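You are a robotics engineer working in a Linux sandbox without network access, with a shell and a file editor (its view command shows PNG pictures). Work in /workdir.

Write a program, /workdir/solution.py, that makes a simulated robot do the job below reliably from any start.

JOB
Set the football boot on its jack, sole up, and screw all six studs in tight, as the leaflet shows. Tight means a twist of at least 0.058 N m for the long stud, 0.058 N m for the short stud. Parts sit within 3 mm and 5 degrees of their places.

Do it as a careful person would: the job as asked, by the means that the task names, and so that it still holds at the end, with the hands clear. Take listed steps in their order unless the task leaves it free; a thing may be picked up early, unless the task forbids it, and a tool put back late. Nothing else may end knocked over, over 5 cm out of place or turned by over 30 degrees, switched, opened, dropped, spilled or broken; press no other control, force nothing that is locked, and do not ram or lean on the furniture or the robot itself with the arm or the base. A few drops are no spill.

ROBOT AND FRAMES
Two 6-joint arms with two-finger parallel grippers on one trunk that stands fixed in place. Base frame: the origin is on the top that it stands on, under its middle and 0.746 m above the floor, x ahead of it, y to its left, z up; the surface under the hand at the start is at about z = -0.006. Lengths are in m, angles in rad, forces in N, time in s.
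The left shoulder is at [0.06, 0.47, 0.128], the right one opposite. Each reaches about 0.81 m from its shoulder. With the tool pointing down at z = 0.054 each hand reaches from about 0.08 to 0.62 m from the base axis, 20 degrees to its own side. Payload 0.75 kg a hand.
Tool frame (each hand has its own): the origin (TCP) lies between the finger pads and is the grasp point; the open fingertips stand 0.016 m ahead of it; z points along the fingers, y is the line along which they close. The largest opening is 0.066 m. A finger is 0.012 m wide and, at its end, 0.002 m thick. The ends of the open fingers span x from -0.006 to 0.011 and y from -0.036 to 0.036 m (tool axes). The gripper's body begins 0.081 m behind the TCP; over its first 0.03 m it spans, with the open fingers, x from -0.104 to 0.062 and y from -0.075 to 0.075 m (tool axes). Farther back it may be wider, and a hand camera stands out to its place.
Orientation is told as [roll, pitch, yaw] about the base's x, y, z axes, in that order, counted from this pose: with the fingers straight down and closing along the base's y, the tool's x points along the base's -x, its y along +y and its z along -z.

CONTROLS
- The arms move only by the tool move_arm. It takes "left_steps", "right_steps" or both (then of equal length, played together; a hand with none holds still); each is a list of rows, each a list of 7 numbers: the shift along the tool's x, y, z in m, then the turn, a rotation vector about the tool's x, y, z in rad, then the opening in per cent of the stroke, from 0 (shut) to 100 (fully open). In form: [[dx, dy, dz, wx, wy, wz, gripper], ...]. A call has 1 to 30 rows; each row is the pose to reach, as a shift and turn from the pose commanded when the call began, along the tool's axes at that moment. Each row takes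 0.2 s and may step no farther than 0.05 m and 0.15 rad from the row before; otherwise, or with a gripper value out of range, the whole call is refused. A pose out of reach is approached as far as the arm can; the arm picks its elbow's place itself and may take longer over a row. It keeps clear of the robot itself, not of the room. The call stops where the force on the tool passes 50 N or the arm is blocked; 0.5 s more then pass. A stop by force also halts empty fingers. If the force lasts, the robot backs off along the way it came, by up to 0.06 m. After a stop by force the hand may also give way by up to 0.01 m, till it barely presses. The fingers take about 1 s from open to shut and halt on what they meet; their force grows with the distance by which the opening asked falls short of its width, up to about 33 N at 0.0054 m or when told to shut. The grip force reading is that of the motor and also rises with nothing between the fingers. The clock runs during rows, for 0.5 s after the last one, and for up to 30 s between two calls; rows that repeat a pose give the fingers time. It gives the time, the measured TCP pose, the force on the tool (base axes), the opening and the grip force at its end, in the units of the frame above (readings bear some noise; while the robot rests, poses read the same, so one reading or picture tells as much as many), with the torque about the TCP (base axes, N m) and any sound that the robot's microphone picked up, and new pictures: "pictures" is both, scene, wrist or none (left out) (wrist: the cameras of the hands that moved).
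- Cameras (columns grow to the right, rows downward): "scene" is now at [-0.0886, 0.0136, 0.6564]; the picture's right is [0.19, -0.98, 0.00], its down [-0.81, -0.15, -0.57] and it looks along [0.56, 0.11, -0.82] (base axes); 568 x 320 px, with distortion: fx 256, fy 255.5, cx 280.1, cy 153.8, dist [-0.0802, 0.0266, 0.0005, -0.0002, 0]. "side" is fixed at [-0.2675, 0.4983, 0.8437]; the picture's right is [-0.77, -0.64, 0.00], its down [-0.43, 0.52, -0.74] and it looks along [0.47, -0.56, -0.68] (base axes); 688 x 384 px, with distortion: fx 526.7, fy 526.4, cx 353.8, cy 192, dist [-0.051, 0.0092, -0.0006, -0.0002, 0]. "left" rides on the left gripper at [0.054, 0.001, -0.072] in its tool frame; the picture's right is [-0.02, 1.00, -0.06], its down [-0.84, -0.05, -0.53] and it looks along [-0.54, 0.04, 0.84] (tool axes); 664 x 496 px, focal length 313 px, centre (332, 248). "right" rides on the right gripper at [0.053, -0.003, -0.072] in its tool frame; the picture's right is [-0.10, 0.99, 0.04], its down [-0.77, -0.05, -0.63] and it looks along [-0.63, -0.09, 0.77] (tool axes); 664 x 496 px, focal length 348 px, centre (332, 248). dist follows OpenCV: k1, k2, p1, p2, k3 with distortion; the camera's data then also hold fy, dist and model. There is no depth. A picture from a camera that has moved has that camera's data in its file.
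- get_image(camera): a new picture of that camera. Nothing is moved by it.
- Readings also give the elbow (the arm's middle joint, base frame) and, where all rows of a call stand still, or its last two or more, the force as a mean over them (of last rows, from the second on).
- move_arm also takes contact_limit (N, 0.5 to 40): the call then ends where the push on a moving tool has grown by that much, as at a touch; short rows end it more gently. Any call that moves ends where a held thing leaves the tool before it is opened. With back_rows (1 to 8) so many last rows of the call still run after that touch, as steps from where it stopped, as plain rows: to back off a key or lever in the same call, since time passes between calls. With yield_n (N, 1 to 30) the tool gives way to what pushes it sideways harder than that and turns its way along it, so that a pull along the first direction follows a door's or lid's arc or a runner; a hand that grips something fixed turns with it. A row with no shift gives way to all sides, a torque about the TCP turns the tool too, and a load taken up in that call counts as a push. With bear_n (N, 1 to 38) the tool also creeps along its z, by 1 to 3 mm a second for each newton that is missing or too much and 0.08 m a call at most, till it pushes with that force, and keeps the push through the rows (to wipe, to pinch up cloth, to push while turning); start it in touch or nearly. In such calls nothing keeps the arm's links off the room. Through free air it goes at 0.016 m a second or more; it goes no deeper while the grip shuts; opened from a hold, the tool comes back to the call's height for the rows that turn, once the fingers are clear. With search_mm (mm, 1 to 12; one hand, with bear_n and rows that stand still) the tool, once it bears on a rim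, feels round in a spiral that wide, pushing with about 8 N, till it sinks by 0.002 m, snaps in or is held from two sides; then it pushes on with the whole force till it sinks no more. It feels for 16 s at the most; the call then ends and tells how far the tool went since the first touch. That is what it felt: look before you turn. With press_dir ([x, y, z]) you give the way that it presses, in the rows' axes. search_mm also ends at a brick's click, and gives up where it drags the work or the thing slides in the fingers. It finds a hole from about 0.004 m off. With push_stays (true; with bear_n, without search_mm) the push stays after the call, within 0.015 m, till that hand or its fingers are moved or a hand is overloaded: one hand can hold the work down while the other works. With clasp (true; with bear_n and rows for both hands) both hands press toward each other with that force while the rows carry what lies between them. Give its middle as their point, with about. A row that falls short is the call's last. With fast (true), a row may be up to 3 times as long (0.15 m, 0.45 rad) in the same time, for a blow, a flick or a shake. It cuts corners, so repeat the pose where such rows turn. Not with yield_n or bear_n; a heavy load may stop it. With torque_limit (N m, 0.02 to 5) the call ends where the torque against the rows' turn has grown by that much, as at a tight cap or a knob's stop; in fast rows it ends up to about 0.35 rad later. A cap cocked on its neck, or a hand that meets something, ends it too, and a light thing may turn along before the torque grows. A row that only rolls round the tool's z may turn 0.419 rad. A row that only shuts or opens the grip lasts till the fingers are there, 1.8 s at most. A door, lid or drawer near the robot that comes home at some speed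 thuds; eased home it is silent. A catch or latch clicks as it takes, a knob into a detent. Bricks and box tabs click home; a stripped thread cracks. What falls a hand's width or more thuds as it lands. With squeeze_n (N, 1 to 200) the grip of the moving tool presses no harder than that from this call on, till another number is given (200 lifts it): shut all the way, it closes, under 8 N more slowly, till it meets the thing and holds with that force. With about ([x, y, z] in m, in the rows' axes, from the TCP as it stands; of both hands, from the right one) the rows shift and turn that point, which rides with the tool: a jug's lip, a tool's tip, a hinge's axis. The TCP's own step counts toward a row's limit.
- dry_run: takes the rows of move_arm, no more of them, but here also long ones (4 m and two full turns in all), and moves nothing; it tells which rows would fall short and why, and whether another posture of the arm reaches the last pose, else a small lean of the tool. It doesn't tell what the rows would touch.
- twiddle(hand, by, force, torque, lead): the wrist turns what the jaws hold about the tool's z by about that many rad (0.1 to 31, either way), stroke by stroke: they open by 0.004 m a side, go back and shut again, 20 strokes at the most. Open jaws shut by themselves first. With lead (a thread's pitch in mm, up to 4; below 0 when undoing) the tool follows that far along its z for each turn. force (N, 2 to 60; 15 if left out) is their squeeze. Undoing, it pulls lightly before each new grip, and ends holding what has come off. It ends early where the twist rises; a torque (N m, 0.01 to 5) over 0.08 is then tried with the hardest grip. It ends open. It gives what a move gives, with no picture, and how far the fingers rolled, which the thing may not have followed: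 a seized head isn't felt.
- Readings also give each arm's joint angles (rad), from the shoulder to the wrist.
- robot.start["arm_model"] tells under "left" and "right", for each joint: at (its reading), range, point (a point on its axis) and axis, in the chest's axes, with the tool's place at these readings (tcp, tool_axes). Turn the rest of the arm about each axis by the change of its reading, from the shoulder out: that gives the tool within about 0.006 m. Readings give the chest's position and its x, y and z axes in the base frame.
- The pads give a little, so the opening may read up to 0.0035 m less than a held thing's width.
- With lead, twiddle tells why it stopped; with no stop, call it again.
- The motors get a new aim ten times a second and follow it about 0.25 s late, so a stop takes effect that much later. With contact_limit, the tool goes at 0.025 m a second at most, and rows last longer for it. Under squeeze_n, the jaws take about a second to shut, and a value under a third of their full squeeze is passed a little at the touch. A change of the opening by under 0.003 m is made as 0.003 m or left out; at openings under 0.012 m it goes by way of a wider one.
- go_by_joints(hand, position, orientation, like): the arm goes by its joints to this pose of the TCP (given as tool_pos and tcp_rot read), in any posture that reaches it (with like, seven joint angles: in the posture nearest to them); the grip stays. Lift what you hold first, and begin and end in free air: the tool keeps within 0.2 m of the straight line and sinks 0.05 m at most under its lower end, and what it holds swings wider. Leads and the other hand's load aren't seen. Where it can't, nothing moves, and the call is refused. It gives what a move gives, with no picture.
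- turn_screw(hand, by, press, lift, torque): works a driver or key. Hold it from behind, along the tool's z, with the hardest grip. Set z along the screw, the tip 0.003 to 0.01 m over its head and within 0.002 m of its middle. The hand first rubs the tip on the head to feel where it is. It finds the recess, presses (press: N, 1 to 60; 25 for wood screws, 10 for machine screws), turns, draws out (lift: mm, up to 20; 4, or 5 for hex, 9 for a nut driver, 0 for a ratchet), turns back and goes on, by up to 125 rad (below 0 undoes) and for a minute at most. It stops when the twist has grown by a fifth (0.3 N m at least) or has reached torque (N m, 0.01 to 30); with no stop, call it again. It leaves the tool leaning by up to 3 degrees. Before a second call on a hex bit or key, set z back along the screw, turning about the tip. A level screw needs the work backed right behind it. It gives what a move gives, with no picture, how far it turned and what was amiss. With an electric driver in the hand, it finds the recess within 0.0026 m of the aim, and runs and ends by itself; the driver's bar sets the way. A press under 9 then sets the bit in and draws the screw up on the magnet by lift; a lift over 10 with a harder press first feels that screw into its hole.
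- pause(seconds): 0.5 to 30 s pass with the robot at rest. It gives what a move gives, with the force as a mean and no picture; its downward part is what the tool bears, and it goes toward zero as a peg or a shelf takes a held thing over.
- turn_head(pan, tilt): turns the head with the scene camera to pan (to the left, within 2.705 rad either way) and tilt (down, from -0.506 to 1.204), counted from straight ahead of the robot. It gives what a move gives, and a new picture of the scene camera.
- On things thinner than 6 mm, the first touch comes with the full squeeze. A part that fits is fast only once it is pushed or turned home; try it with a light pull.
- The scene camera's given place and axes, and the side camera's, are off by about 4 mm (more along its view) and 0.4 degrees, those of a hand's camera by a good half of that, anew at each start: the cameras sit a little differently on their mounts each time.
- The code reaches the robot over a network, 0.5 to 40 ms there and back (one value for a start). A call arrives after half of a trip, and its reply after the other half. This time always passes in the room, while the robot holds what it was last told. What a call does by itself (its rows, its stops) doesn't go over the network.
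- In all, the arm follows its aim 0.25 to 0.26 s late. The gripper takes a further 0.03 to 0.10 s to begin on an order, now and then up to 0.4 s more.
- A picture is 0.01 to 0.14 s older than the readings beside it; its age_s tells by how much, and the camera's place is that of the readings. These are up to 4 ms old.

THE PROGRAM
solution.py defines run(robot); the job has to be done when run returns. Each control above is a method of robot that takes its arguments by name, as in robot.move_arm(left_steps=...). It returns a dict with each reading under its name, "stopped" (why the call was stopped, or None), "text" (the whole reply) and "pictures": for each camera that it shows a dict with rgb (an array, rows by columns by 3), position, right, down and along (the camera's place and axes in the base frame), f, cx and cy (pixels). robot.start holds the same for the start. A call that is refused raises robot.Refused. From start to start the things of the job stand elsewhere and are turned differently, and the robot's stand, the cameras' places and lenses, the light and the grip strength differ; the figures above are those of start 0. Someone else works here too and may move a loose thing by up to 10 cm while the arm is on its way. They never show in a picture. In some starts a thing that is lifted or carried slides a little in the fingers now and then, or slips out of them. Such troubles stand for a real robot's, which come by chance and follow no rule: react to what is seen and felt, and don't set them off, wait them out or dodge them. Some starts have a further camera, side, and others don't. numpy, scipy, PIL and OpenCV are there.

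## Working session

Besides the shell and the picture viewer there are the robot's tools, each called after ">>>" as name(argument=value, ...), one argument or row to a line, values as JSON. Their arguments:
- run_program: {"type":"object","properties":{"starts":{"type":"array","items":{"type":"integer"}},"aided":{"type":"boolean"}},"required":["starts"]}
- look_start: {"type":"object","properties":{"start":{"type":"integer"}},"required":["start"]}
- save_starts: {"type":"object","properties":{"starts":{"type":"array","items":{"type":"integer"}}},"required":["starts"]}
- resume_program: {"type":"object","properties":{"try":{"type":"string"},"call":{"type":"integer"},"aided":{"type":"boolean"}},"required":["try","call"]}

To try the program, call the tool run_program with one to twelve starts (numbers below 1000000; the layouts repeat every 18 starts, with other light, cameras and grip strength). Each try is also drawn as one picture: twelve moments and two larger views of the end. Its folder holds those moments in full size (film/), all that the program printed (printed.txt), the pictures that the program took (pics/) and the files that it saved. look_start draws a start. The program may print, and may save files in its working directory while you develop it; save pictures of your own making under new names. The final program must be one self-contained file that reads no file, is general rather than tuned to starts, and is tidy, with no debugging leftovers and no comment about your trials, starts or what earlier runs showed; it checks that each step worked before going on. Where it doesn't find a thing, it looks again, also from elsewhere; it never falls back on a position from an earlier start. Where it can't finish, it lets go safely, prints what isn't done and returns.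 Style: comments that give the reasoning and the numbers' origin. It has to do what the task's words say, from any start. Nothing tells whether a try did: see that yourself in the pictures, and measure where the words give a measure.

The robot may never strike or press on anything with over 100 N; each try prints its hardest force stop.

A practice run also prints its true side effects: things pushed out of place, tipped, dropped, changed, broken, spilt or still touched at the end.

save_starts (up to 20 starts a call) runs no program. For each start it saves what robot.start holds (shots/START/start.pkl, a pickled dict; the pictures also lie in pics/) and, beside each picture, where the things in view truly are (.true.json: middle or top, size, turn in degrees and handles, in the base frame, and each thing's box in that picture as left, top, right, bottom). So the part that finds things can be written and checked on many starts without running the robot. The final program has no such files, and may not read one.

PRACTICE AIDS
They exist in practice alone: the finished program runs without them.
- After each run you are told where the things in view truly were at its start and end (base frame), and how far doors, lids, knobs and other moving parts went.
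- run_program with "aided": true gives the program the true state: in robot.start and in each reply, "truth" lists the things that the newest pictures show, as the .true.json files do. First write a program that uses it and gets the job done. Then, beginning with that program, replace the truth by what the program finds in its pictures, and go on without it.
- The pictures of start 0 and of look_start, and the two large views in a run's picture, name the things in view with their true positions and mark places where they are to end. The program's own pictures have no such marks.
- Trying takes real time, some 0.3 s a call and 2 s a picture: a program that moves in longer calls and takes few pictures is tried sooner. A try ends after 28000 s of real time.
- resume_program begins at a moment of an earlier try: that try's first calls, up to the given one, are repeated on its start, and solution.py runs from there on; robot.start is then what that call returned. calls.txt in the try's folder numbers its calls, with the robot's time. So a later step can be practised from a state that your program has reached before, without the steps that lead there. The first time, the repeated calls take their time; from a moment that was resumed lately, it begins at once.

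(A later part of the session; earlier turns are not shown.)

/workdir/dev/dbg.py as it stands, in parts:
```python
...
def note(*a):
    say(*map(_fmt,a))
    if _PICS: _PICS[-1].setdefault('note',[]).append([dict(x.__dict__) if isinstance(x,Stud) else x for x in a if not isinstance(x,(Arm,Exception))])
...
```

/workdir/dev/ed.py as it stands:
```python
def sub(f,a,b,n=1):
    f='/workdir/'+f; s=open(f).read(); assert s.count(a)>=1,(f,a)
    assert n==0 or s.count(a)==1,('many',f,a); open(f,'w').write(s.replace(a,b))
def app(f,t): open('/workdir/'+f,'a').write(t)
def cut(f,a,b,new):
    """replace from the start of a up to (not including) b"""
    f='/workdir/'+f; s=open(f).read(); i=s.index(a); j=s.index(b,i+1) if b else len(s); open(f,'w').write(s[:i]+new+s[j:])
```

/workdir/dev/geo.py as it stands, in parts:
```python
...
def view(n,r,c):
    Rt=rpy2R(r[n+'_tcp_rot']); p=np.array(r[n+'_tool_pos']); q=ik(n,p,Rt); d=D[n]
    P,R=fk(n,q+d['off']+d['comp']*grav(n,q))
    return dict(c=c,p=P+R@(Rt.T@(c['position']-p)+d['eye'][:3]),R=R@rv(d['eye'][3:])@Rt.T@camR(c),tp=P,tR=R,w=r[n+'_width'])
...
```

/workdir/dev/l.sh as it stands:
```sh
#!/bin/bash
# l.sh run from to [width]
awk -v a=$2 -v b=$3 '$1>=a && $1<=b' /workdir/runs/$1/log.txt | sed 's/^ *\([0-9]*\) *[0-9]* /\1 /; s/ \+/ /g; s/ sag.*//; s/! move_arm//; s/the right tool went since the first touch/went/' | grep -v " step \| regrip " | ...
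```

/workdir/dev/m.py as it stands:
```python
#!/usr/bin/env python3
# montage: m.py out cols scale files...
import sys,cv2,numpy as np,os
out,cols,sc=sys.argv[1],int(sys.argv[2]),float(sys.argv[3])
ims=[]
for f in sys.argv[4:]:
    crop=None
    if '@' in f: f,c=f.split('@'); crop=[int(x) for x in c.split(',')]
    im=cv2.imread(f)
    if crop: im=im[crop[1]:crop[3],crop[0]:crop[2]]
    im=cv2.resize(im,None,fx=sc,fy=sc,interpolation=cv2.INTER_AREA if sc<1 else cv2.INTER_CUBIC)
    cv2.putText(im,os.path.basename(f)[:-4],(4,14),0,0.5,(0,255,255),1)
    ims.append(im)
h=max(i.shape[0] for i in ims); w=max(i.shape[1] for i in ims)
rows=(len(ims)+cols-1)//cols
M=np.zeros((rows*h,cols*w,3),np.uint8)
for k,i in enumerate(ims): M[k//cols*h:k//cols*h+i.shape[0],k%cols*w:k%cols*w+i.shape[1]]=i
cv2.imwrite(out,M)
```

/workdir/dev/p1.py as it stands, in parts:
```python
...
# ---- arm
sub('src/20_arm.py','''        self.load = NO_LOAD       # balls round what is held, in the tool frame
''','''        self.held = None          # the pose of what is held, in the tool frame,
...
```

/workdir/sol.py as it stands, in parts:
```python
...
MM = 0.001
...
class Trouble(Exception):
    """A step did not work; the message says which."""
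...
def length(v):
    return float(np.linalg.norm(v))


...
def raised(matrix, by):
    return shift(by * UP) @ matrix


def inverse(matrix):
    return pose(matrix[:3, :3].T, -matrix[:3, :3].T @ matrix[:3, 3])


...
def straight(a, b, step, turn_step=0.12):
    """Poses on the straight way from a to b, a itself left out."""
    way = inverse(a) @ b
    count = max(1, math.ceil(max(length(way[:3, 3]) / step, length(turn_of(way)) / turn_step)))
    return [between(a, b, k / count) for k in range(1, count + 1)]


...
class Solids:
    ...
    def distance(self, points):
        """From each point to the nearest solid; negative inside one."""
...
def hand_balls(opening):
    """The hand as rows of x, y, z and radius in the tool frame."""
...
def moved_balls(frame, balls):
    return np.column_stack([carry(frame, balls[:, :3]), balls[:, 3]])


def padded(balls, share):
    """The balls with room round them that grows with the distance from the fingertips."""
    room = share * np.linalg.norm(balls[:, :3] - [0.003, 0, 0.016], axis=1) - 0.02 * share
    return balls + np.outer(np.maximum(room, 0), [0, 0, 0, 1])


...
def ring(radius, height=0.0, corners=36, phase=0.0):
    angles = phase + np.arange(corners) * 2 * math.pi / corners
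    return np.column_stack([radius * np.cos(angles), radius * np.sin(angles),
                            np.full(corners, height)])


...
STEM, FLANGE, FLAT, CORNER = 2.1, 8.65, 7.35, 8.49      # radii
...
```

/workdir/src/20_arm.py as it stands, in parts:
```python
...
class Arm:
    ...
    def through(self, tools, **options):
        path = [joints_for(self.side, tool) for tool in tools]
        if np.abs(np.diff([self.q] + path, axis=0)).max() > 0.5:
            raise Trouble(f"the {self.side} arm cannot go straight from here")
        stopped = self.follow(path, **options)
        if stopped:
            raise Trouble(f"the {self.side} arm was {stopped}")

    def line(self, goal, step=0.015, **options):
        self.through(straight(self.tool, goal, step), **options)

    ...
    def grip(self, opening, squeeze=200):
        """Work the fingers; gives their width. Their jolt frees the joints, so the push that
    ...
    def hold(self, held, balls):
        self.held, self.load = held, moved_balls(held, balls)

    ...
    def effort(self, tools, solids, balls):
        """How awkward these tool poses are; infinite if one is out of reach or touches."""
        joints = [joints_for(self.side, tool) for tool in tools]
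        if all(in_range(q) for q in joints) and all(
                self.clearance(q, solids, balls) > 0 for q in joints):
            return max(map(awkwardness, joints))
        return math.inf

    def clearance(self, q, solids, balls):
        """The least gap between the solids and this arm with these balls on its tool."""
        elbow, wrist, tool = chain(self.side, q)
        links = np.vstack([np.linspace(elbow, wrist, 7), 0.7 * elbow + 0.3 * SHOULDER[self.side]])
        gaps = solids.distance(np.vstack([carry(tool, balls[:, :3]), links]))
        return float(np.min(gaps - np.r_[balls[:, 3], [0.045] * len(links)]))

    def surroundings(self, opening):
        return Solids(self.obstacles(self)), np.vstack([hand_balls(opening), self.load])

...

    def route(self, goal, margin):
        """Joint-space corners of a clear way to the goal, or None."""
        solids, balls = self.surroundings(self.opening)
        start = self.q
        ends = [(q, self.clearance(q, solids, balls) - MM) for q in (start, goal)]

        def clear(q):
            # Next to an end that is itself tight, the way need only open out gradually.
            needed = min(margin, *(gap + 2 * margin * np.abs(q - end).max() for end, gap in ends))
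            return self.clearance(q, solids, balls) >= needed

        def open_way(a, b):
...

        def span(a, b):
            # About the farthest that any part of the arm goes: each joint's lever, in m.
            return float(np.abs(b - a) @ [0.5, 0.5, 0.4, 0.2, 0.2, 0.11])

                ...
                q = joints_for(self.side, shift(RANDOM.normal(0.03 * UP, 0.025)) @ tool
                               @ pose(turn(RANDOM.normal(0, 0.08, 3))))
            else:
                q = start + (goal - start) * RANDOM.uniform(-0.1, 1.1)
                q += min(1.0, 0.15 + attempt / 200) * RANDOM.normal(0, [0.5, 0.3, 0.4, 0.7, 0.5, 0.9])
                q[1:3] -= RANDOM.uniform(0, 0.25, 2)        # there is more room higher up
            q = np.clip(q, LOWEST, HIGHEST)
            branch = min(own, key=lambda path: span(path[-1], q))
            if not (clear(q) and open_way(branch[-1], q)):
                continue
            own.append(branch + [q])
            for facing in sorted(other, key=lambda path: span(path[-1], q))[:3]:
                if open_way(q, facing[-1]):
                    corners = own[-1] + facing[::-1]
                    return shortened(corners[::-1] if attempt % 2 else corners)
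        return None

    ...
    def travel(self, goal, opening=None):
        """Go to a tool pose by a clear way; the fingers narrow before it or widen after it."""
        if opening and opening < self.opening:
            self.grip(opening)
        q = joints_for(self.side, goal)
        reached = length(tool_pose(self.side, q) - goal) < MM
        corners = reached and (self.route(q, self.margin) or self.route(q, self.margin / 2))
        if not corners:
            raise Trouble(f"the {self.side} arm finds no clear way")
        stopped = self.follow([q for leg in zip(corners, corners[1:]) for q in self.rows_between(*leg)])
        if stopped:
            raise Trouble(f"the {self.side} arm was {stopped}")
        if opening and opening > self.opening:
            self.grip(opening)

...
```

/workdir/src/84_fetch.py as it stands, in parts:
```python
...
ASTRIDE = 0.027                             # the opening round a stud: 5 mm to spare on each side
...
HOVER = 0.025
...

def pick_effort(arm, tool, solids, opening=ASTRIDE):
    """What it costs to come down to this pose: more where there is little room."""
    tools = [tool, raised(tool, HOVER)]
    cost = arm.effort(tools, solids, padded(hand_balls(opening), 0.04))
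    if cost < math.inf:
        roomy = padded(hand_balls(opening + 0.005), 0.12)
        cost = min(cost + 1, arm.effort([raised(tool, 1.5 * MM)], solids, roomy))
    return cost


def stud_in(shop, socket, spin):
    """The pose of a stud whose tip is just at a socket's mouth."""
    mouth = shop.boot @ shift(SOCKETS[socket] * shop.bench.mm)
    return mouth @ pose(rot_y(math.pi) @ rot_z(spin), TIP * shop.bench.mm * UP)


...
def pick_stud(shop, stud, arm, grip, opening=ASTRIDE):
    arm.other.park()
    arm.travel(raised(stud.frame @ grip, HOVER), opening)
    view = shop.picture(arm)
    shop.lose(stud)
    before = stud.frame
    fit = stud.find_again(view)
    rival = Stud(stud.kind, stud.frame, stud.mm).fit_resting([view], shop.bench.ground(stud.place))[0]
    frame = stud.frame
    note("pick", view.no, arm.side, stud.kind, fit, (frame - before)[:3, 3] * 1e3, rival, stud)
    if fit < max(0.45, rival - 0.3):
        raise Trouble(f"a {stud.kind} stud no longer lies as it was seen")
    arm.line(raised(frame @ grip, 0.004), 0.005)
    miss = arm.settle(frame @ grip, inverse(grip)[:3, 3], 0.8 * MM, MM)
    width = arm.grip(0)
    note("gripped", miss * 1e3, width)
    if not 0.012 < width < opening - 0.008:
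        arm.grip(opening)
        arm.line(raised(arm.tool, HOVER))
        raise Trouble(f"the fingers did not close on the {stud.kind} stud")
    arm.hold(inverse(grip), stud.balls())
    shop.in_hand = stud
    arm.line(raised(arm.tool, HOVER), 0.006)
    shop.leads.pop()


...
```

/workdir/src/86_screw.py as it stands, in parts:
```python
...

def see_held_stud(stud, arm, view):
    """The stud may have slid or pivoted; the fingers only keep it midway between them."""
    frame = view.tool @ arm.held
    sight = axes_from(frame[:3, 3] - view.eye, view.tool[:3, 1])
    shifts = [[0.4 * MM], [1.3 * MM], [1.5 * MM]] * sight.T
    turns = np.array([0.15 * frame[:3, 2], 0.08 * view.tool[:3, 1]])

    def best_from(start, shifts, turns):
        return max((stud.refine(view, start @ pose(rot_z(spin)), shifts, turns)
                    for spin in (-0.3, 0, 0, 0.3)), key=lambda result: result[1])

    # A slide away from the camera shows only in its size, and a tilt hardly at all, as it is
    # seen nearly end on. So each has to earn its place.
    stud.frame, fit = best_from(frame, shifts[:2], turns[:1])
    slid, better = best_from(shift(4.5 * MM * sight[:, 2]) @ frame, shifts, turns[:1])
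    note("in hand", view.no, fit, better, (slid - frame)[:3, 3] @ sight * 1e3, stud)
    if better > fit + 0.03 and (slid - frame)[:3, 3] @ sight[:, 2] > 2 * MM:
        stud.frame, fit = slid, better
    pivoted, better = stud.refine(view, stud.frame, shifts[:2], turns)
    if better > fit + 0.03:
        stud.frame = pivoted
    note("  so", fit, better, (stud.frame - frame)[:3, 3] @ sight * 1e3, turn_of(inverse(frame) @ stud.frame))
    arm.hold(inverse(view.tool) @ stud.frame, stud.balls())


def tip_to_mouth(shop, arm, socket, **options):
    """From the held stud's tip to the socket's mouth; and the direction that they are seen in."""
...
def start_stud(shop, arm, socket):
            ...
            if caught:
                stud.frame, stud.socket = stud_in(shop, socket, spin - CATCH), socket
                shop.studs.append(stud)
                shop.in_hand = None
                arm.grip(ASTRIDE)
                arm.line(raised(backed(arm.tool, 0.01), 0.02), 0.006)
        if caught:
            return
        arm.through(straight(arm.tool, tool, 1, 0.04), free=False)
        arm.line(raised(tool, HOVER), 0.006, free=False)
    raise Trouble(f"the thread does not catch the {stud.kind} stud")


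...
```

View /workdir/dev/v.png

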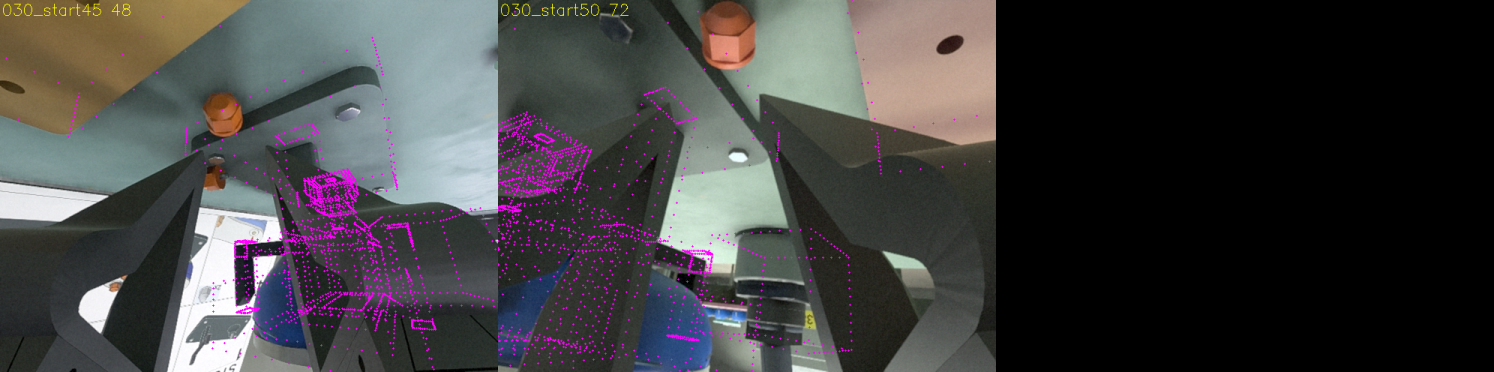

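```bash
cd /workdir
cat src/30_view.py src/60_studs.py; cd dev; python3 m.py v.png 3 0.65 ../runs/030_start38/v03{6,7,8,9}.png ../runs/030_start47/v07{0,3}.png
```

```text
# ---------------------------------------------------------------- pictures

def sample(image, pixels):
    """The image between its pixels, 0 outside it. A pixel's middle lies at + 0.5."""
    flat = np.clip(pixels, -9, 9999).astype(np.float32).reshape(-1, 2) - 0.5
    count = len(flat)
    flat = np.pad(flat, ((0, 512 - count % 512), (0, 0))).reshape(-1, 512, 2)
    values = cv2.remap(image, flat, None, cv2.INTER_LINEAR)
    return values.reshape(-1, *image.shape[2:])[:count].reshape(pixels.shape[:-1] + image.shape[2:])


def blur(image, sigma):
    return cv2.GaussianBlur(image.astype(np.float32), (0, 0), sigma)


def is_blue(rgb):
    red, green, blue = np.moveaxis(rgb.astype(np.float32), -1, 0)
    return (blue > 1.55 * red + 10) & (blue > 1.22 * green + 5)


class View:
    """A picture with its camera. A hand camera's place follows the arm's known errors."""

    def __init__(self, picture, arm=None):
        self.rgb, self.arm = np.ascontiguousarray(picture["rgb"], np.uint8), arm
        self.focal = np.array([picture["f"], picture.get("fy", picture["f"])])
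        self.centre = np.array([picture["cx"], picture["cy"]])
        self.radial = picture.get("dist", (0, 0))[:2]       # the other terms are under 0.2 px
        axes = axes_from(picture["along"], picture["right"])
        self.camera = pose(axes, picture["position"])
        self.edge_maps = {}
        self.free = np.ones(self.rgb.shape[:2], np.uint8)   # 0 where the fingers are
        if arm:
            self.q_read, self.width = arm.q_read, arm.width
            self.bracket = inverse(arm.as_read) @ self.camera
            self.place(arm.errors)
            for sign in (1, -1):
                self.mask(carry(self.tool, finger_points(self.width, sign)))
            self.free = cv2.erode(self.free, np.ones((7, 7), np.uint8), borderValue=0)

    def place(self, errors):
        self.tool = tool_pose(self.arm.side, self.q_read + Arm.joint_error(self.q_read, errors))
        self.camera = self.tool @ pose(cv2.Rodrigues(errors[11:14])[0] @ self.bracket[:3, :3],
                                       errors[8:11] + self.bracket[:3, 3])

    def mask(self, points):
        """Disregard the part of the picture that these points span."""
        pixels = np.clip(self.project(points), -3000, 3000)
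        cv2.fillConvexPoly(self.free, cv2.convexHull(pixels.astype(np.int32)), 0)

    @property
    def eye(self):
        return self.camera[:3, 3]

    def project(self, points):
        local = (np.asarray(points) - self.eye) @ self.camera[:3, :3]
        flat = local[..., :2] / np.maximum(local[..., 2:], 1e-3)
        if self.radial[0]:
            square = np.minimum(np.sum(flat ** 2, -1, keepdims=True), 3)
            flat = flat * (1 + self.radial[0] * square + self.radial[1] * square ** 2)
        return self.centre + self.focal * flat

    def ray(self, pixels):
        flat = bent = (np.asarray(pixels) - self.centre) / self.focal
        for _ in range(5):
            square = np.sum(flat ** 2, -1, keepdims=True)
            flat = bent / (1 + self.radial[0] * square + self.radial[1] * square ** 2)
        return unit(np.concatenate([flat, np.ones_like(square)], -1)) @ self.camera[:3, :3].T

    def on_level(self, pixels, height):
        ray = self.ray(pixels)
        return self.eye + ray * (height - self.eye[2]) / np.minimum(ray[..., 2:], -1e-3)

    def pixels_per_m(self, point):
        return self.focal[0] / max((point - self.eye) @ self.camera[:3, 2], 0.01)

    def sees(self, points, solids=None):
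        points = np.asarray(points)
        seen = sample(self.free, self.project(points)) > 0
        seen &= (points - self.eye) @ self.camera[:3, 2] > 0.02
        return seen & ~solids.hide(self.eye, points).reshape(seen.shape) if solids else seen

    def colours(self, points):
        return sample(self.rgb, self.project(points))

    def edge_map(self, sigma):
        """Colour edges as vectors at twice their normal's angle, 0 to 1 long.

        Each is measured against the strongest edge close by, so a faint outline counts
        nearly as much as a glint, and grain (some 2 grey levels a pixel) hardly at all.
        """
        if sigma not in self.edge_maps:
            smooth = blur(16 * np.sqrt(self.rgb.astype(np.float32)), sigma)
            dx, dy = (cv2.Scharr(smooth, -1, *way) / 32 for way in ((1, 0), (0, 1)))
            xx, yy, xy = (dx * dx).sum(2), (dy * dy).sum(2), (dx * dy).sum(2)
            size = np.sqrt(xx + yy) + 1e-6
            near = cv2.dilate(size, np.ones((2 * round(2 * sigma) + 1,) * 2, np.uint8))
            weight = 1 / (size * (near + 3.5 / sigma))
            self.edge_maps[sigma] = np.dstack([(xx - yy) * weight, 2 * xy * weight])
        return self.edge_maps[sigma]

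    def edge_match(self, poses, points, ways, sigma):
        """For each pose and model edge point, -1 to 1: how well an edge runs along it there."""
        axes, at = poses[:, :3, :3].transpose(0, 2, 1), poses[:, None, :3, 3]
        pixels = self.project(points @ axes + at)
        way = unit(self.project((points + 0.2 * MM * ways) @ axes + at) - pixels)
        found = sample(self.edge_map(sigma), pixels)
        return (found[..., 0] * (way[..., 1] ** 2 - way[..., 0] ** 2)
                - found[..., 1] * 2 * way[..., 0] * way[..., 1])

    def spots(self, darkness, radii, least):
        """The middles of round spots in an image of darkness, the plainest first."""
        layers = []
        for radius in radii:
            smooth = blur(darkness, radius * 0.7)
            xx, yy, xy = (cv2.Sobel(smooth, -1, *way) / 4 for way in ((2, 0), (0, 2), (1, 1)))
            # The smaller curvature: large on a spot, but not along a line or an edge.
            layers.append((-(xx + yy) / 2 - np.hypot((xx - yy) / 2, xy)) * radius ** 2)
        strength = np.max(layers, 0) * self.free
        peak = (strength == cv2.dilate(strength, np.ones((9, 9), np.uint8))) & (strength > least)
        rows, columns = np.nonzero(peak)
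        order = np.argsort(-strength[rows, columns])[:60]
        return np.column_stack([columns, rows])[order] + 0.5


def outline(corners, spacing, closed=True):
    """Evenly spaced points along a line through these corners, and its direction at each."""
    corners = np.array(corners, float)
    if closed:
        corners = np.vstack([corners, corners[:1]])
    sides = np.diff(corners, axis=0)
    ends = np.r_[0, np.cumsum(np.linalg.norm(sides, axis=1))]
    count = max(2, round(ends[-1] / spacing))
    marks = (np.arange(count) + 0.5) * ends[-1] / count
    side = np.searchsorted(ends, marks) - 1
    ways = unit(sides[side])
    return corners[side] + ways * (marks - ends[side])[:, None], ways


def ring(radius, height=0.0, corners=36, phase=0.0):
    angles = phase + np.arange(corners) * 2 * math.pi / corners
    return np.column_stack([radius * np.cos(angles), radius * np.sin(angles),
                            np.full(corners, height)])


def joined(outlines):
    return tuple(np.vstack(part) for part in zip(*outlines))


def find_shape(view, frame, edges, reach):
    """The pixel of a small shape's origin, sought this many pixels round its expected place.

    Gives the pixel and how well the shape fits there (0 to 1).
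    """
    points, ways = edges
    across = view.camera[:3, :2].T / view.pixels_per_m(frame[:3, 3])

    def score(offsets, sigma=0.8):
        poses = np.tile(frame, (len(offsets), 1, 1))
        poses[:, :3, 3] += offsets @ across
        return view.edge_match(poses, points, ways, sigma).mean(1)

    steps = np.arange(-reach, reach + 0.1, 1.0)
    offsets = grid(steps, steps).reshape(-1, 2)
    best, fit = climb(score, offsets[np.argmax(score(offsets))], [0.5, 0.5], 4, 40)
    return view.project(frame[:3, 3] + best @ across), fit


def match_pattern(view, points, spots, reach, within):
    """Pair known points with spots, allowing for a camera that points off by `reach` rad.

    Two pairs fix a shift, turn and small zoom of the picture; the one that brings most points
    to `within` pixels of a spot wins. Gives {index of the point: pixel}.
    """
    as_complex = np.array([1, 1j])
    expected, found = view.project(points) @ as_complex, spots @ as_complex
    near = [np.nonzero(np.abs(found - pixel) < reach * view.focal[0])[0] for pixel in expected]
    best, pairs = 0, {}
    for i, j in itertools.combinations(range(len(points)), 2):
        for a, b in itertools.product(near[i], near[j]):
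            zoom = (found[b] - found[a]) / (expected[j] - expected[i])
            if abs(zoom - 1) > 1.3 * reach:
                continue
            gaps = np.abs((found[a] + zoom * (expected - expected[i]))[:, None] - found)
            value = (np.clip(1.5 - 0.5 * gaps.min(1) / within, 0, None) @ (gaps.min(1) < within)
                     - abs(found[a] - expected[i]) / view.focal[0])
            if value > best:
                best = value
                pairs = {k: spots[row.argmin()] for k, row in enumerate(gaps) if row.min() < within}
    return pairs


def crossing(views, points):
    """Where the lines of sight to these points, one in each view, come nearest together."""
    across = [np.eye(3) - np.outer(*[unit(point - view.eye)] * 2)
              for view, point in zip(views, points)]
    return np.linalg.solve(sum(across), sum(part @ point for part, point in zip(across, points)))


# ---------------------------------------------------------------- the studs
# A stud's frame: in the middle of its body, z toward the dome, x through two of its corners.

STEM, FLANGE, FLAT, CORNER = 2.1, 8.65, 7.35, 8.49      # radii
TIP, FOOT, WAIST, BROW = -11.3, -5.5, -3.5, 5.5         # ends of stem, flange and hexagon
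DOME = {"short": (3.55, 8.5), "long": (3.9, 12.1)}      # radius and height of its top
DOME_BASE = 6.4
# How a loose stud can rest, by the tilt of its axis: on a flat, on stem and flange,
# on the top of its dome, on the side of its dome.
RESTS = {"short": np.radians([90, 48, 180, 142]), "long": np.radians([90, 48, 180, 118])}


def inside_stud(kind, points):
    x, y, z = np.moveaxis(points, -1, 0)
    top_radius, top = DOME[kind]
    radius = np.select([z < TIP, z < FOOT, z < WAIST, z < top],
                       [-1, STEM, FLANGE, np.interp(z, [BROW, top], [DOME_BASE, top_radius])], -1)
    hexagon = np.maximum(np.abs(y), 0.866 * np.abs(x) + 0.5 * np.abs(y)) < FLAT - 0.1
    return (np.hypot(x, y) < radius - 0.1) | (hexagon & (z > FOOT) & (z < BROW))


@functools.cache
def stud_creases(kind):
    top_radius, top = DOME[kind]
    corners = ring(CORNER, corners=6)
    lines = [outline([corner + WAIST * UP, corner + BROW * UP], 1, False) for corner in corners]
    return joined(lines + [outline(corners + BROW * UP, 1.2), outline(ring(top_radius, top), 1),
                           outline(ring(FLANGE, FOOT), 1), outline(ring(STEM, TIP), 0.7)])


def stud_edges(kind, eye):
    """The edges of a stud that show from this eye, all in its own frame and in mm."""
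    top_radius, top = DOME[kind]
    lines = [stud_creases(kind)]
    for (low, z_low), (high, z_high), spacing in (((STEM, TIP), (STEM, FOOT), 0.6),
                                                  ((FLANGE, FOOT), (FLANGE, WAIST), 1),
                                                  ((DOME_BASE, BROW), (top_radius, top), 0.8)):
        # A cone's outline lies where the line of sight just grazes it.
        cosine = (low + (high - low) * (eye[2] - z_low) / (z_high - z_low)) / (length(eye[:2]) + MM)
        for side in (1, -1) if abs(cosine) < 1 else ():
            out = rot_z(heading(eye) + side * math.acos(cosine))[:, 0]
            lines.append(outline([low * out + z_low * UP, high * out + z_high * UP], spacing, False))
    points, ways = joined(lines)
    steps = np.array([0.5, 1, 2, 3, 4.5, 6, 8, 10, 13])[:, None, None]
    shows = ~inside_stud(kind, points + steps * unit(eye - points)).any(0)
    return points[shows], ways[shows]


@functools.cache
def stud_faces(kind):
    """Rows of corners, outward normal, and the two ends of the part that the face belongs to."""
    faces = []
    for low, high, count in (((STEM, TIP), (STEM, FOOT), 6), ((FLANGE, FOOT), (FLANGE, WAIST), 18),
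                             ((CORNER, WAIST), (CORNER, BROW), 6), ((DOME_BASE, BROW), DOME[kind], 18)):
        a, b = ring(*low, count), ring(*high, count)
        for corners in [a[::-1], b] + [np.array([a[k - 1], a[k], b[k], b[k - 1]]) for k in range(count)]:
            faces.append((corners, unit(np.cross(*np.diff(corners[:3], axis=0))), (low[1], high[1])))
    return faces


def oddness(view, place):
    """0 to 1: how far each pixel's hue departs from that of the ground round it.

    Shadows keep the ground's hue; orange does not, nor does silver that mirrors the ceiling.
    """
    ground = cv2.medianBlur(view.rgb, 1 + 2 * min(100, int(22 * MM * view.pixels_per_m(place))))
    ratio = blur(np.log((view.rgb + 8.0) / (ground + 8.0)), 0.8)
    odd = np.maximum(3 ** 0.5 * ratio.std(2) + 0.06 * ratio.mean(2), 0)
    near = place + np.vstack([ring(radius * MM, 0, 12) for radius in (2, 4, 6, 8)])
    return np.tanh(1.5 * odd / max(0.05, float(np.percentile(sample(odd, view.project(near)), 85))))


def rest_height(kind, tilt):
    profile = np.array([(STEM, TIP), (FLAT, FOOT), (FLAT, BROW), DOME[kind]])
    return float(np.max(profile @ [math.sin(tilt), -math.cos(tilt)]))


class Stud:
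    def __init__(self, kind, frame, mm):
        self.kind, self.frame, self.mm = kind, frame, mm
        self.socket = None      # the index of the socket whose thread has caught it
        self.turns = 0.0        # made since then
        self.tight = False

    @property
    def place(self):
        return self.frame[:3, 3]

    def solid(self):
        low, high = (-CORNER, -CORNER, TIP + 2), (CORNER, CORNER, DOME[self.kind][1])
        return box(self.frame, np.array(low) * self.mm, np.array(high) * self.mm, CORNER * self.mm)

    def hide_in(self, view, wider):
        """Leave it out of a picture in which another stud is sought; `wider` is in mm."""
        corners = stud_creases(self.kind)[0]
        view.mask(carry(self.frame, (corners + wider * unit(corners)) * self.mm))

    def balls(self):
        return np.array([(0, 0, TIP + STEM, STEM), (0, 0, 0, FLAT),
                         (0, 0, DOME[self.kind][1] - 4, 4)]) * self.mm

    def scorer(self, view, frame, sharpness):
        """A function that tells how well the stud's edges fit at poses near this one.

        `sharpness` is the miss, in m, that an edge should still answer to.
        """
        points, ways = stud_edges(self.kind, carry(inverse(frame), view.eye) / self.mm)
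        seen = view.sees(carry(frame, points * self.mm))
        points, ways = points[seen] * self.mm, ways[seen]
        sigma = 2 ** (round(2 * math.log2(sharpness * view.pixels_per_m(frame[:3, 3]))) / 2)
        # Dividing by less than the count favours the pose that explains more of the picture.
        weight = math.sqrt(150 * (1 + len(points)))
        return lambda poses: view.edge_match(poses, points, ways, max(sigma, 0.7)).sum(1) / weight

    def refine(self, view, frame, shifts, turns):
        """The best pose near this one and its fit, sought along these shifts and turns."""
        ways = block_diag(shifts @ frame[:3, :3], turns @ frame[:3, :3])
        for spread, sharpness in ((1, 0.7 * MM), (0.35, 0.3 * MM)):
            score = self.scorer(view, frame, sharpness)
            best, fit = climb(lambda rows: score(varied(frame, rows @ ways)), np.zeros(len(ways)),
                              np.full(len(ways), spread), 6, 20 * len(ways))
            frame = varied(frame, best[None] @ ways)[0]
        return frame, fit

    def sketch(self, view, frame, half):
        """Small images of how the stud would look: its oddness, and its edges as vectors."""
        eye = carry(inverse(frame), view.eye) / self.mm
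        sight, corner = -unit(eye), view.project(frame[:3, 3]) - half
        odd, edges = np.zeros((2 * half + 1,) * 2), np.zeros((2 * half + 1,) * 2 + (2,), np.float32)

        def pixels(points):
            return view.project(carry(frame, points * self.mm)) - corner

        for corners, normal, ends in sorted(stud_faces(self.kind),
                                            key=lambda face: -min(abs(eye[2] - z) for z in face[2])):
            if normal @ sight < 0:
                mirrors_ground = frame[2, :3] @ (sight - 2 * (sight @ normal) * normal) < 0
                dull = self.kind == "long" and mirrors_ground and ends[0] > TIP
                cv2.fillConvexPoly(odd, (8 * pixels(corners)).astype(np.int32), 0.3 if dull else 1,
                                   shift=3)
        points, ways = stud_edges(self.kind, eye)
        x, y = unit(pixels(points + 0.2 * ways) - pixels(points)).T
        columns, rows = np.clip(pixels(points).round().astype(int), 0, 2 * half).T
        np.add.at(edges, (rows, columns), np.column_stack([y * y - x * x, -2 * x * y]))
        return blur(odd, 1), edges / math.sqrt(150 * len(points))

    def matcher(self, view, reach):
        """A function that slides a pose across the picture to where it fits best, within
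        `reach` of the stud's place, and gives that pose and its fit."""
        scale = view.pixels_per_m(self.place)
        half, reach = int(14 * MM * scale), int(reach * scale)
        steps = np.arange(-half - reach, half + reach + 1)
        window = grid(steps, steps)[..., ::-1] + view.project(self.place)

        def fine(image, sigma=1.5 * MM * scale):
            return image - blur(image, sigma)

        free = sample(view.free, window)
        odd = fine(sample(oddness(view, self.place), window)) * free
        edges = fine(sample(view.edge_map(0.8), window), 2.5) * free[..., None]

        def match(frame):
            drawn_odd, drawn_edges = self.sketch(view, frame, half)
            fits = (cv2.matchTemplate(odd, fine(drawn_odd), cv2.TM_CCOEFF_NORMED)
                    + 3 * cv2.matchTemplate(edges, drawn_edges, cv2.TM_CCORR))
            _, fit, _, (column, row) = cv2.minMaxLoc(fits)
            return pose(frame[:3, :3], view.on_level(window[row + half, column + half], frame[2, 3])), fit

        return match

    def fit_resting(self, views, ground):
        """Try every way of resting near its place, keep the best, and give its fit and its
        lead over the best that is clearly different.

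        Views from very different postures disagree by a millimetre or two, so they share
        only the way of resting; the place is that of the first.
        """
        matchers, trials = [self.matcher(view, 0.014) for view in views], []
        for tilt in RESTS[self.kind]:
            at = [*self.place[:2], ground + rest_height(self.kind, tilt) * self.mm]
            for way in np.radians(np.arange(0, 60 if tilt > 3 else 360, 10)):
                frames, fits = zip(*(match(pose(rot_z(way) @ turn([tilt, 0, 0]), at)) for match in matchers))
                # Most studs come to rest on a flat, so that wins a near tie.
                trials.append((np.mean(fits) + 0.05 * (tilt == RESTS[self.kind][0]), frames[0]))
        fit, frame = max(trials, key=lambda trial: trial[0])
        rival = max(value for value, other in trials if angle_between(other[:3, 2], frame[:3, 2]) > 0.4)
        self.frame = self.refine(views[0], frame, 0.3 * MM * LEVEL, 0.06 * UP[None])[0]
        return fit, fit - rival

    def find_again(self, view):
        """Correct its place from a slant view, which tells only the part across the line of
        sight; gives the fit."""
        frame, fit = self.matcher(view, 0.007)(self.frame)
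        sight = axes_from(frame[:3, 3] - view.eye, [1, 0.1, 0])
        frame[:3, 3] = view.eye + sight[:, 2] * length(self.place - view.eye)
        self.frame = self.refine(view, frame, 0.4 * MM * sight[:, :2].T, 0.05 * UP[None])[0]
        return fit


def colour_kind(view, place):
    """Orange has a warmth of 0.75 and more; silver stays under 0.3 even where it mirrors wood."""
    disc = np.vstack([ring(radius * MM, 0, 12) for radius in (2, 4, 6)]) @ view.camera[:3, :3].T
    return "short" if warmth(view.colours(place + disc), 100).mean() > 0.55 else "long"


def knobbliness(view, radius):
    """Large where a picture has edges in all directions within this many pixels."""
    smooth = blur(16 * np.sqrt(view.rgb.astype(np.float32)), max(0.6, radius / 7))
    dx, dy = (cv2.Scharr(smooth, -1, *way) / 32 for way in ((1, 0), (0, 1)))
    xx, yy, xy = (blur(product.sum(2) * view.free, 0.7 * radius)
                  for product in (dx * dx, dy * dy, dx * dy))
    return radius * np.sqrt(np.maximum((xx + yy) / 2 - np.hypot((xx - yy) / 2, xy), 0))


def likely_places(views, bench, solids):
    """Places that look knobbly in all views that show them, the likeliest first."""
    places = grid(np.arange(0, 0.62, 0.003), np.arange(-0.5, 0.4, 0.003), [0.0, 1.0])
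    places[..., 2] = bench.ground(places) + 8 * MM
    # The upper of the two layers is the sole of a mounted boot, where a dropped stud may stay.
    seat, under = seat_pose(bench), places - 9 * MM * UP
    real = np.maximum(Solids(boot_solids(seat, bench.mm)).distance(under), solids.distance(under)) < 0
    real = real.reshape(places.shape[:3]) | [True, False]
    total, count = np.zeros((2, *real.shape))
    for view in views:
        seen, pixels = real.copy(), view.project(places)
        seen[real] = view.sees(places[real], solids)
        radius = 8 * MM * view.focal[0] / np.maximum((places - view.eye) @ view.camera[:3, 2], 0.01)
        levels = np.clip(np.round(1.5 * np.log2(radius)), 2, 7)
        for level in np.unique(levels[seen]):
            part = seen & (levels == level)
            total[part] += np.log(3 + sample(knobbliness(view, 2 ** (level / 1.5)), pixels[part]))
        count += seen
    # Studs reach 55 to 100, bare table about 6; a place seen only once is given less credit.
    strength = np.exp((total + 0.2 * math.log(6)) / (count + 0.2))
    peaks = (strength == ndimage.maximum_filter(strength, (7, 7, 1))) & (strength > 25)
    marks = np.vstack([bench.landmarks(bench.numbers), carry(seat, SOCKETS * bench.mm)]) + 7 * MM * UP
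    return [place for place in places[peaks][np.argsort(-strength[peaks])]
            if np.linalg.norm(marks - place, axis=1).min() > 7 * MM]
```

View /workdir/dev/v.png

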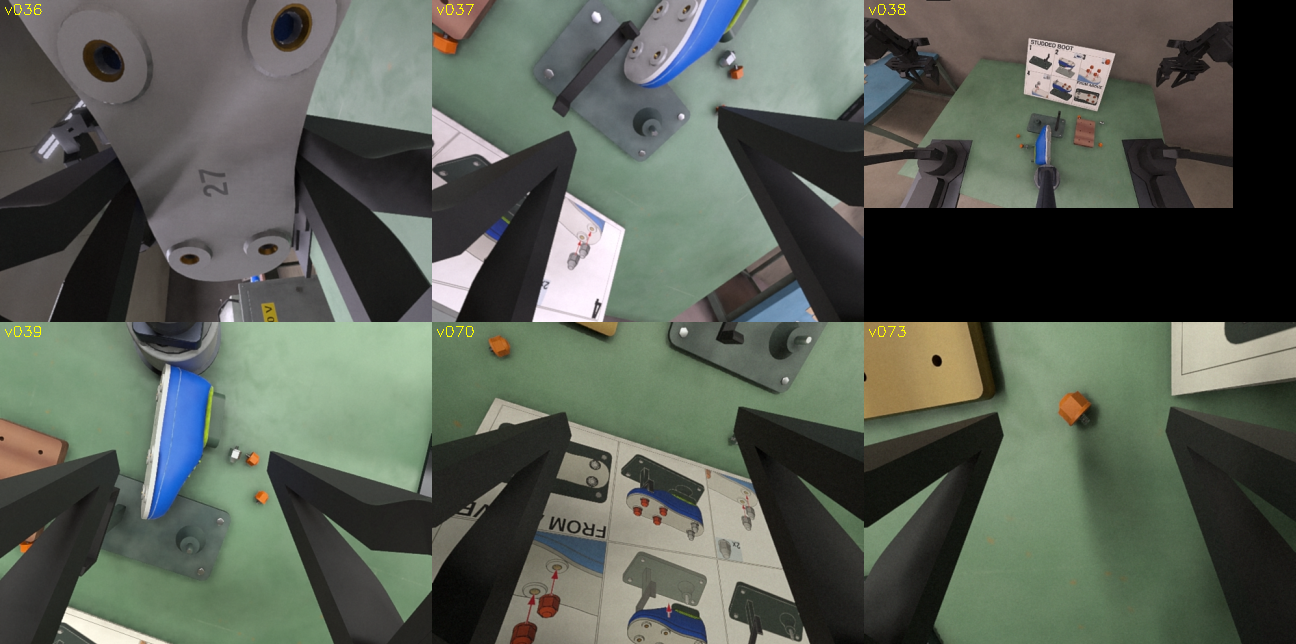

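```bash
cd /workdir && for k in short long; do echo $k; cat runs/030_start*/log.txt | grep -A1 "in hand.*('$k" | awk '/  so /{print ($4>$5?$4:$5)}' | sort -n | tr '\n' ' ' | cut -c1-260; echo; done; for k in short long; do echo standing $k; cat runs/030_start*/log.txt runs/027_start*/log.txt| grep " standing [0-9].*('$k" | awk '{printf "%.2f\n", $5+$6}' | sort -n | tr '\n' ' ' | cut -c1-200; echo; done; dev/l.sh 030_start45 45 52 120; sed -n 120,160p src/40_bench.py
```

```text
short
0.117 0.177 0.182 0.188 0.211 0.213 0.238 0.271 0.287 0.290 0.303 0.308 0.315 0.317 0.318 0.322 0.323 0.329 0.332 0.338 0.339 0.341 0.342 0.344 0.344 0.345 0.346 0.348 0.351 0.352 0.353 0.354 0.354 0.355 0.361 0.361 0.362 0.362 0.365 0.366 0.366 0.366 0.369 0.

long
0.289 0.291 0.306 0.308 0.316 0.321 0.323 0.323 0.329 0.331 0.334 0.337 0.337 0.341 0.346 0.346 0.346 0.347 0.348 0.349 0.349 0.351 0.351 0.354 0.354 0.355 0.355 0.357 0.358 0.359 0.365 0.366 0.367 0.369 0.370 0.371 0.375 0.383 0.383 0.384 0.384 0.385 0.385 0.

standing short
0.35 0.36 0.41 0.42 0.96 0.96 0.96 0.96 0.97 0.97 0.98 0.98 0.98 0.98 0.98 0.98 1.00 1.00 1.00 1.00 1.00 1.00 1.00 1.00 1.01 1.01 1.01 1.02 1.02 1.02 1.02 1.02 1.02 1.02 1.02 1.02 1.02 1.02 1.03 1.03 

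standing long
0.40 0.43 0.43 0.45 0.47 0.47 0.47 0.48 0.49 0.53 0.57 0.58 0.58 0.59 0.61 0.61 0.62 0.66 0.67 0.67 0.67 0.67 0.67 0.68 0.69 0.69 0.70 0.70 0.71 0.71 0.71 0.72 0.72 0.72 0.73 0.73 0.73 0.73 0.73 0.74 

46 inspect 19 short 1.431 [ 233.1 -221.16 6.08] est y134 t89 | truth ('short', [0.234, -0.223, 0.006], 134.0, 90) 0.383
48 inspect 20 long 1.032 [ 282.75 -300.57 6.08] est y54 t89 | truth ('long ', [0.282, -0.301, 0.006], 55.0, 90) 0.304
48 checkpoint 48 surveyed
52 pick 21 left short 1.465 [-0.71 0.57 -0.39] 1.211 est y64 t89 | truth ('short', [0.247, 0.047, 0.016], 64.0, 90)
        solids = [box(base, [-0.06, -0.06, 0], [0.06, 0.06, 0.1], 0.06),
                  rod([0, 0, 0.05], [-0.15, 0, 0.45], 0.04)]
        for shoulder in SHOULDER.values():
            solids += [box(shift(shoulder), [-0.22, -0.115, -0.14], [0.125, 0.115, -0.105]),
                       box(shift(shoulder), [-0.09, -0.09, -0.14], [0.09, 0.09, 0.04], 0.09)]
        if self.numbers is None:
            return solids + [box(base, [-1, -1, -1], [1, 1, 0.02]),
                             box(base, [0.05, -0.35, 0], [0.8, 0.4, 0.12])]
        solids.append(box(base, [-1, -1, -1], [1, 1, self.table]))
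        if self.leaflet is not None:
            solids += self.sheet()
        jack, mm = self.jack, self.mm
        parts = [(jack, (-PLATE[0], -PLATE[1], -9), PLATE, 14),
                 (self.rack, (-RACK[0], -RACK[1], -9), RACK, 6),
                 (jack, (50, -17, 0), (63, 6, 64), 0),          # the cradle's post,
                 (jack, (50, -50, 62), (63, 40, 71), 0),        # its bar
                 (jack, (50, -50, 62), (63, -43, 101), 0),      # and its cheeks
                 (jack, (50, 33, 62), (63, 40, 101), 0)]
        cone = jack @ shift(PIN * [1, 1, 0] * mm)
        parts += [(cone, (-radius, -radius, 0), (radius, radius, top), radius)
                  for radius, top in ((20, 15), (17, 22), (14, SEAT), (4, PIN[2]))]
        return solids + [box(frame, np.array(low) * mm, np.array(high) * mm, rounding * mm)
                         for frame, low, high, rounding in parts]

    def find_roughly(self, view):
        """Jack and rack in the head's picture: a dark slab with a wooden one beside it."""
        table = table_colour(view)
        wood = woodiness(view)
        dark = np.clip(2 * np.log((table[1] + 8) / (view.rgb[..., 1] + 8.0)), -0.5, 1)
        dark *= (1 - wood) * ~is_blue(view.rgb)

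        def slab(image, size, rows, width):
            poses = flat_poses(rows, -0.005)
            return (mean_under(view, image, poses, rim(size, -width))
                    - mean_under(view, image, poses, rim(size, width)))

        rows = grid(np.arange(0.08, 0.56, 0.015), np.arange(-0.45, 0.45, 0.015),
                    np.arange(0, math.pi, 0.2)).reshape(-1, 3)
        rack, rack_fit = climb(lambda rows: slab(wood, RACK, rows, 3) + slab(wood, RACK, rows, 7),
                               rows[np.argmax(slab(wood, RACK, rows, 14))], [0.007, 0.007, 0.1], 12)
        rows = np.array([(*(rack[:2] - apart * rot_z(way)[:2, 0]), way)
```

```bash
cd /workdir && cat > /tmp/e.py <<'E'
import sys; sys.path.insert(0,'/workdir/dev')
from ed import *
# A
sub('src/86_screw.py','''        arm.through(straight(arm.tool, tool, 1, 0.04), free=False)
        arm.line(raised(tool, HOVER), 0.006, free=False)
''','''        # Straight up: turning back down here could let the thread take after all.
        arm.line(raised(arm.tool, HOVER), 0.006, free=False)
''')
# C
sub('src/86_screw.py','''    """The stud may have slid or pivoted; the fingers only keep it midway between them."""''',
'''    """Follow a stud that slides or pivots midway between the fingers; gives its fit."""''')
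sub('src/86_screw.py','''    if better > fit + 0.03:
        stud.frame = pivoted
''','''    if better > fit + 0.03:
        stud.frame, fit = pivoted, better
''')
sub('src/86_screw.py','''    arm.hold(inverse(view.tool) @ stud.frame, stud.balls())

''','''    arm.hold(inverse(view.tool) @ stud.frame, stud.balls())
    return fit

''')
sub('src/86_screw.py','''        see_held_stud(stud, arm, view)
        shop.boot, mouth''','''        if see_held_stud(stud, arm, view) < 0.25:       # it fits by 0.3 to 0.45 where it belongs
            raise Trouble(f"the {stud.kind} stud sits badly in the fingers")
        shop.boot, mouth''')
# D
cut('src/20_arm.py','    def route(self','        def span(a, b)','''    def route(self, goal, margin, flare):
        """Joint-space corners of a clear way to the goal, or None. Next to an end that is itself
        tighter than the margin, the way need only open out by `flare` for each m."""
        solids, balls = self.surroundings(self.opening or self.width)
        start = self.q
        ends = [(q, self.clearance(q, solids, balls) - MM) for q in (start, goal)]

        def room(q):
            """How far the arm may go from here without a new test; 0 if it is too tight here."""
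            needed = min(margin, *(gap + flare * span(q, end) for end, gap in ends))
            gap = self.clearance(q, solids, balls)
            return 0 if gap < needed else max(gap - needed / 2, 2 * MM)

        def open_way(a, b):
            pieces = [(a, b)]
            for a, b in pieces:
                middle = (a + b) / 2
                free = room(middle)
                if not free:
                    return False
                pieces += [(a, middle), (middle, b)] if span(a, b) > 2 * free else []
            return True

''')
sub('src/20_arm.py','if not (clear(q) and open_way','if not (room(q) and open_way')
sub('src/20_arm.py','''        solids, balls = self.surroundings(self.opening)
        gaps''','''        solids, balls = self.surroundings(self.opening or self.width)
        gaps''')
sub('src/20_arm.py','''        corners = reached and (self.route(q, self.margin) or self.route(q, self.margin / 2))''',
'''        corners = reached and (self.route(q, self.margin, 0.2) or self.route(q, self.margin / 2, 0.04))''')
# B
cut('src/84_fetch.py','def pick_effort','def stud_in','''def pick_effort(arm, tool, solids, opening=ASTRIDE):
    """What it costs to come down to this pose and shut the fingers: more for each side on which
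    they would touch something if they came 3 mm off."""
    hand = np.vstack([hand_balls(opening), hand_balls(2 * FLAT * MM)])
    cost = arm.effort([raised(tool, by) for by in (0, HOVER / 2, HOVER)], solids, padded(hand, 0.04))
    if cost < math.inf:
        roomy = moved_balls(tool, padded(hand, 0.09))
        cost += sum(0.7 * np.any(solids.distance(roomy[:, :3] + aside) < roomy[:, 3])
                    for aside in ring(3 * MM, MM, 8))
    return cost


''')
sub('src/84_fetch.py','''    width = arm.grip(0)
    note("gripped", miss * 1e3, width)
    if not 0.012 < width < opening - 0.008:
''','''    # In free air it gets to within 3 mm; if not, a finger has come down on something.
    width = arm.grip(0) if length(miss) < 3.5 * MM else 0
    note("gripped", miss * 1e3, width)
    if not 0.012 < width < opening - 0.008:
''')
E
python3 /tmp/e.py && ./build.sh dev/dbg.py; grep " standing [0-9].*('long" runs/030_start*/log.txt runs/027_start*/log.txt | awk '{k=1; while($k!="standing")k++; if($(k+2)+$(k+3)<0.58) print $1,$(k+1),$(k+2),$(k+3),$(k+4),$(k+5),$(k+6),$(k+7),$(k+8),$(k+9),$(k+10)}'; cat dev/t32.py
```

```text
runs/027_start11/log.txt: 77 0.237 0.294 [ 0.33 -0.11 6.38] gap 1.113 0.145
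runs/027_start11/log.txt: 83 0.265 0.210 [ 1.83 1.87 10.06] gap 4.794 -0.157
runs/027_start11/log.txt: 85 0.164 0.234 [ 0.24 -0.11 3.59] gap -1.678 -0.400
runs/027_start11/log.txt: 136 0.246 0.332 [-0.98 -0.11 7.46] gap 2.191 0.167 est
runs/027_start14/log.txt: 107 0.187 0.261 [ 0.13 -0.16 3.17] gap -2.297 -0.324
runs/027_start14/log.txt: 109 0.190 0.240 [ 0.32 -0.16 3.3 ] gap -2.166
runs/027_start14/log.txt: 111 0.201 0.265 [-0.01 -0.19 3.23] gap -2.238 -0.555 est
runs/027_start14/log.txt: 113 0.201 0.277 [ 0.15 -0.12 3.2 ] gap -2.259
runs/027_start14/log.txt: 115 0.205 0.230 [ 0.27 -0.12 3.47] gap -1.990 -0.171
runs/027_start14/log.txt: 117 0.218 0.251 [ 0.29 -0.16 3.19] gap -2.276 -0.136
runs/027_start14/log.txt: 119 0.230 0.258 [ 0.31 -0.17 3.29] gap -2.177 -0.169
runs/027_start16/log.txt: 70 0.296 0.279 [0.15 0.26 5.69] gap 0.395 0.020 est
from off import *
# run:view,view ... : crops of the noted stud with its fitted edges
ims=[]
for a in sys.argv[1:]:
    run,nos=a.split(':'); w,V,S=load(run)
    for n in map(int,nos.split(',')):
        v=V[n]; ds=[x for nn in v.note for x in nn if isinstance(x,dict)] or [x for nn in V[n+1].note for x in nn if isinstance(x,dict)]
        s=studs_of(ds[:1])[0]
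        P=carry(s.frame,stud_edges(s.kind,carry(inverse(s.frame),v.eye)/s.mm)[0]*s.mm)
        ims.append(np.hstack([crop(v,s.place,size=190,label=run[9:]),crop(v,s.place,size=190,pts=[P])]))
tile(ims,3)
```

```bash
cd /workdir && grep -E "standing (77|83|85|136|138) |TROUBLE|TIGHT" runs/027_start11/log.txt | cut -c1-170 | tail -12; cd dev; python3 t32.py 027_start11:77,78,83,136,137 027_start16:70
```

```text
 755 1166 standing 77 0.237 0.294 [ 0.33 -0.11  6.38] gap 1.113 0.145 est y117 t0 | truth ('long ', [0.284, 0.036, 0.105], -46.0, 0)
 755 1166 TIGHT long 5 4.681
 788 1214 standing 83 0.265 0.210 [ 1.83  1.87 10.06] gap 4.794 -0.157 est y115 t0 | truth ('long ', [0.255, 0.044, 0.11], -176.0, 0)
 802 1229 TROUBLE the fingers have no hold on the standing stud
 806 1233 standing 85 0.164 0.234 [ 0.24 -0.11  3.59] gap -1.678 -0.400 est y138 t0 | truth ('long ', [0.284, 0.036, 0.105], -46.0, 0)
 806 1233 TROUBLE the long stud does not stand in its socket
 854 1324 TROUBLE no long stud lies within reach
 911 1415 TROUBLE a long stud had to be laid elsewhere first
 993 1528 standing 136 0.246 0.332 [-0.98 -0.11  7.46] gap 2.191 0.167 est y107 t0 | truth ('long ', [0.252, 0.041, 0.105], -156.0, 0)
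 993 1528 TROUBLE a long stud binds 2.2 mm above its seat
 997 1531 standing 138 0.314 0.276 [-0.85  0.05  6.57] gap 1.301 -0.214 est y107 t0 | truth ('long ', [0.252, 0.041, 0.105], -156.0, 0)
1012 1545 TIGHT long 4 4.742
```

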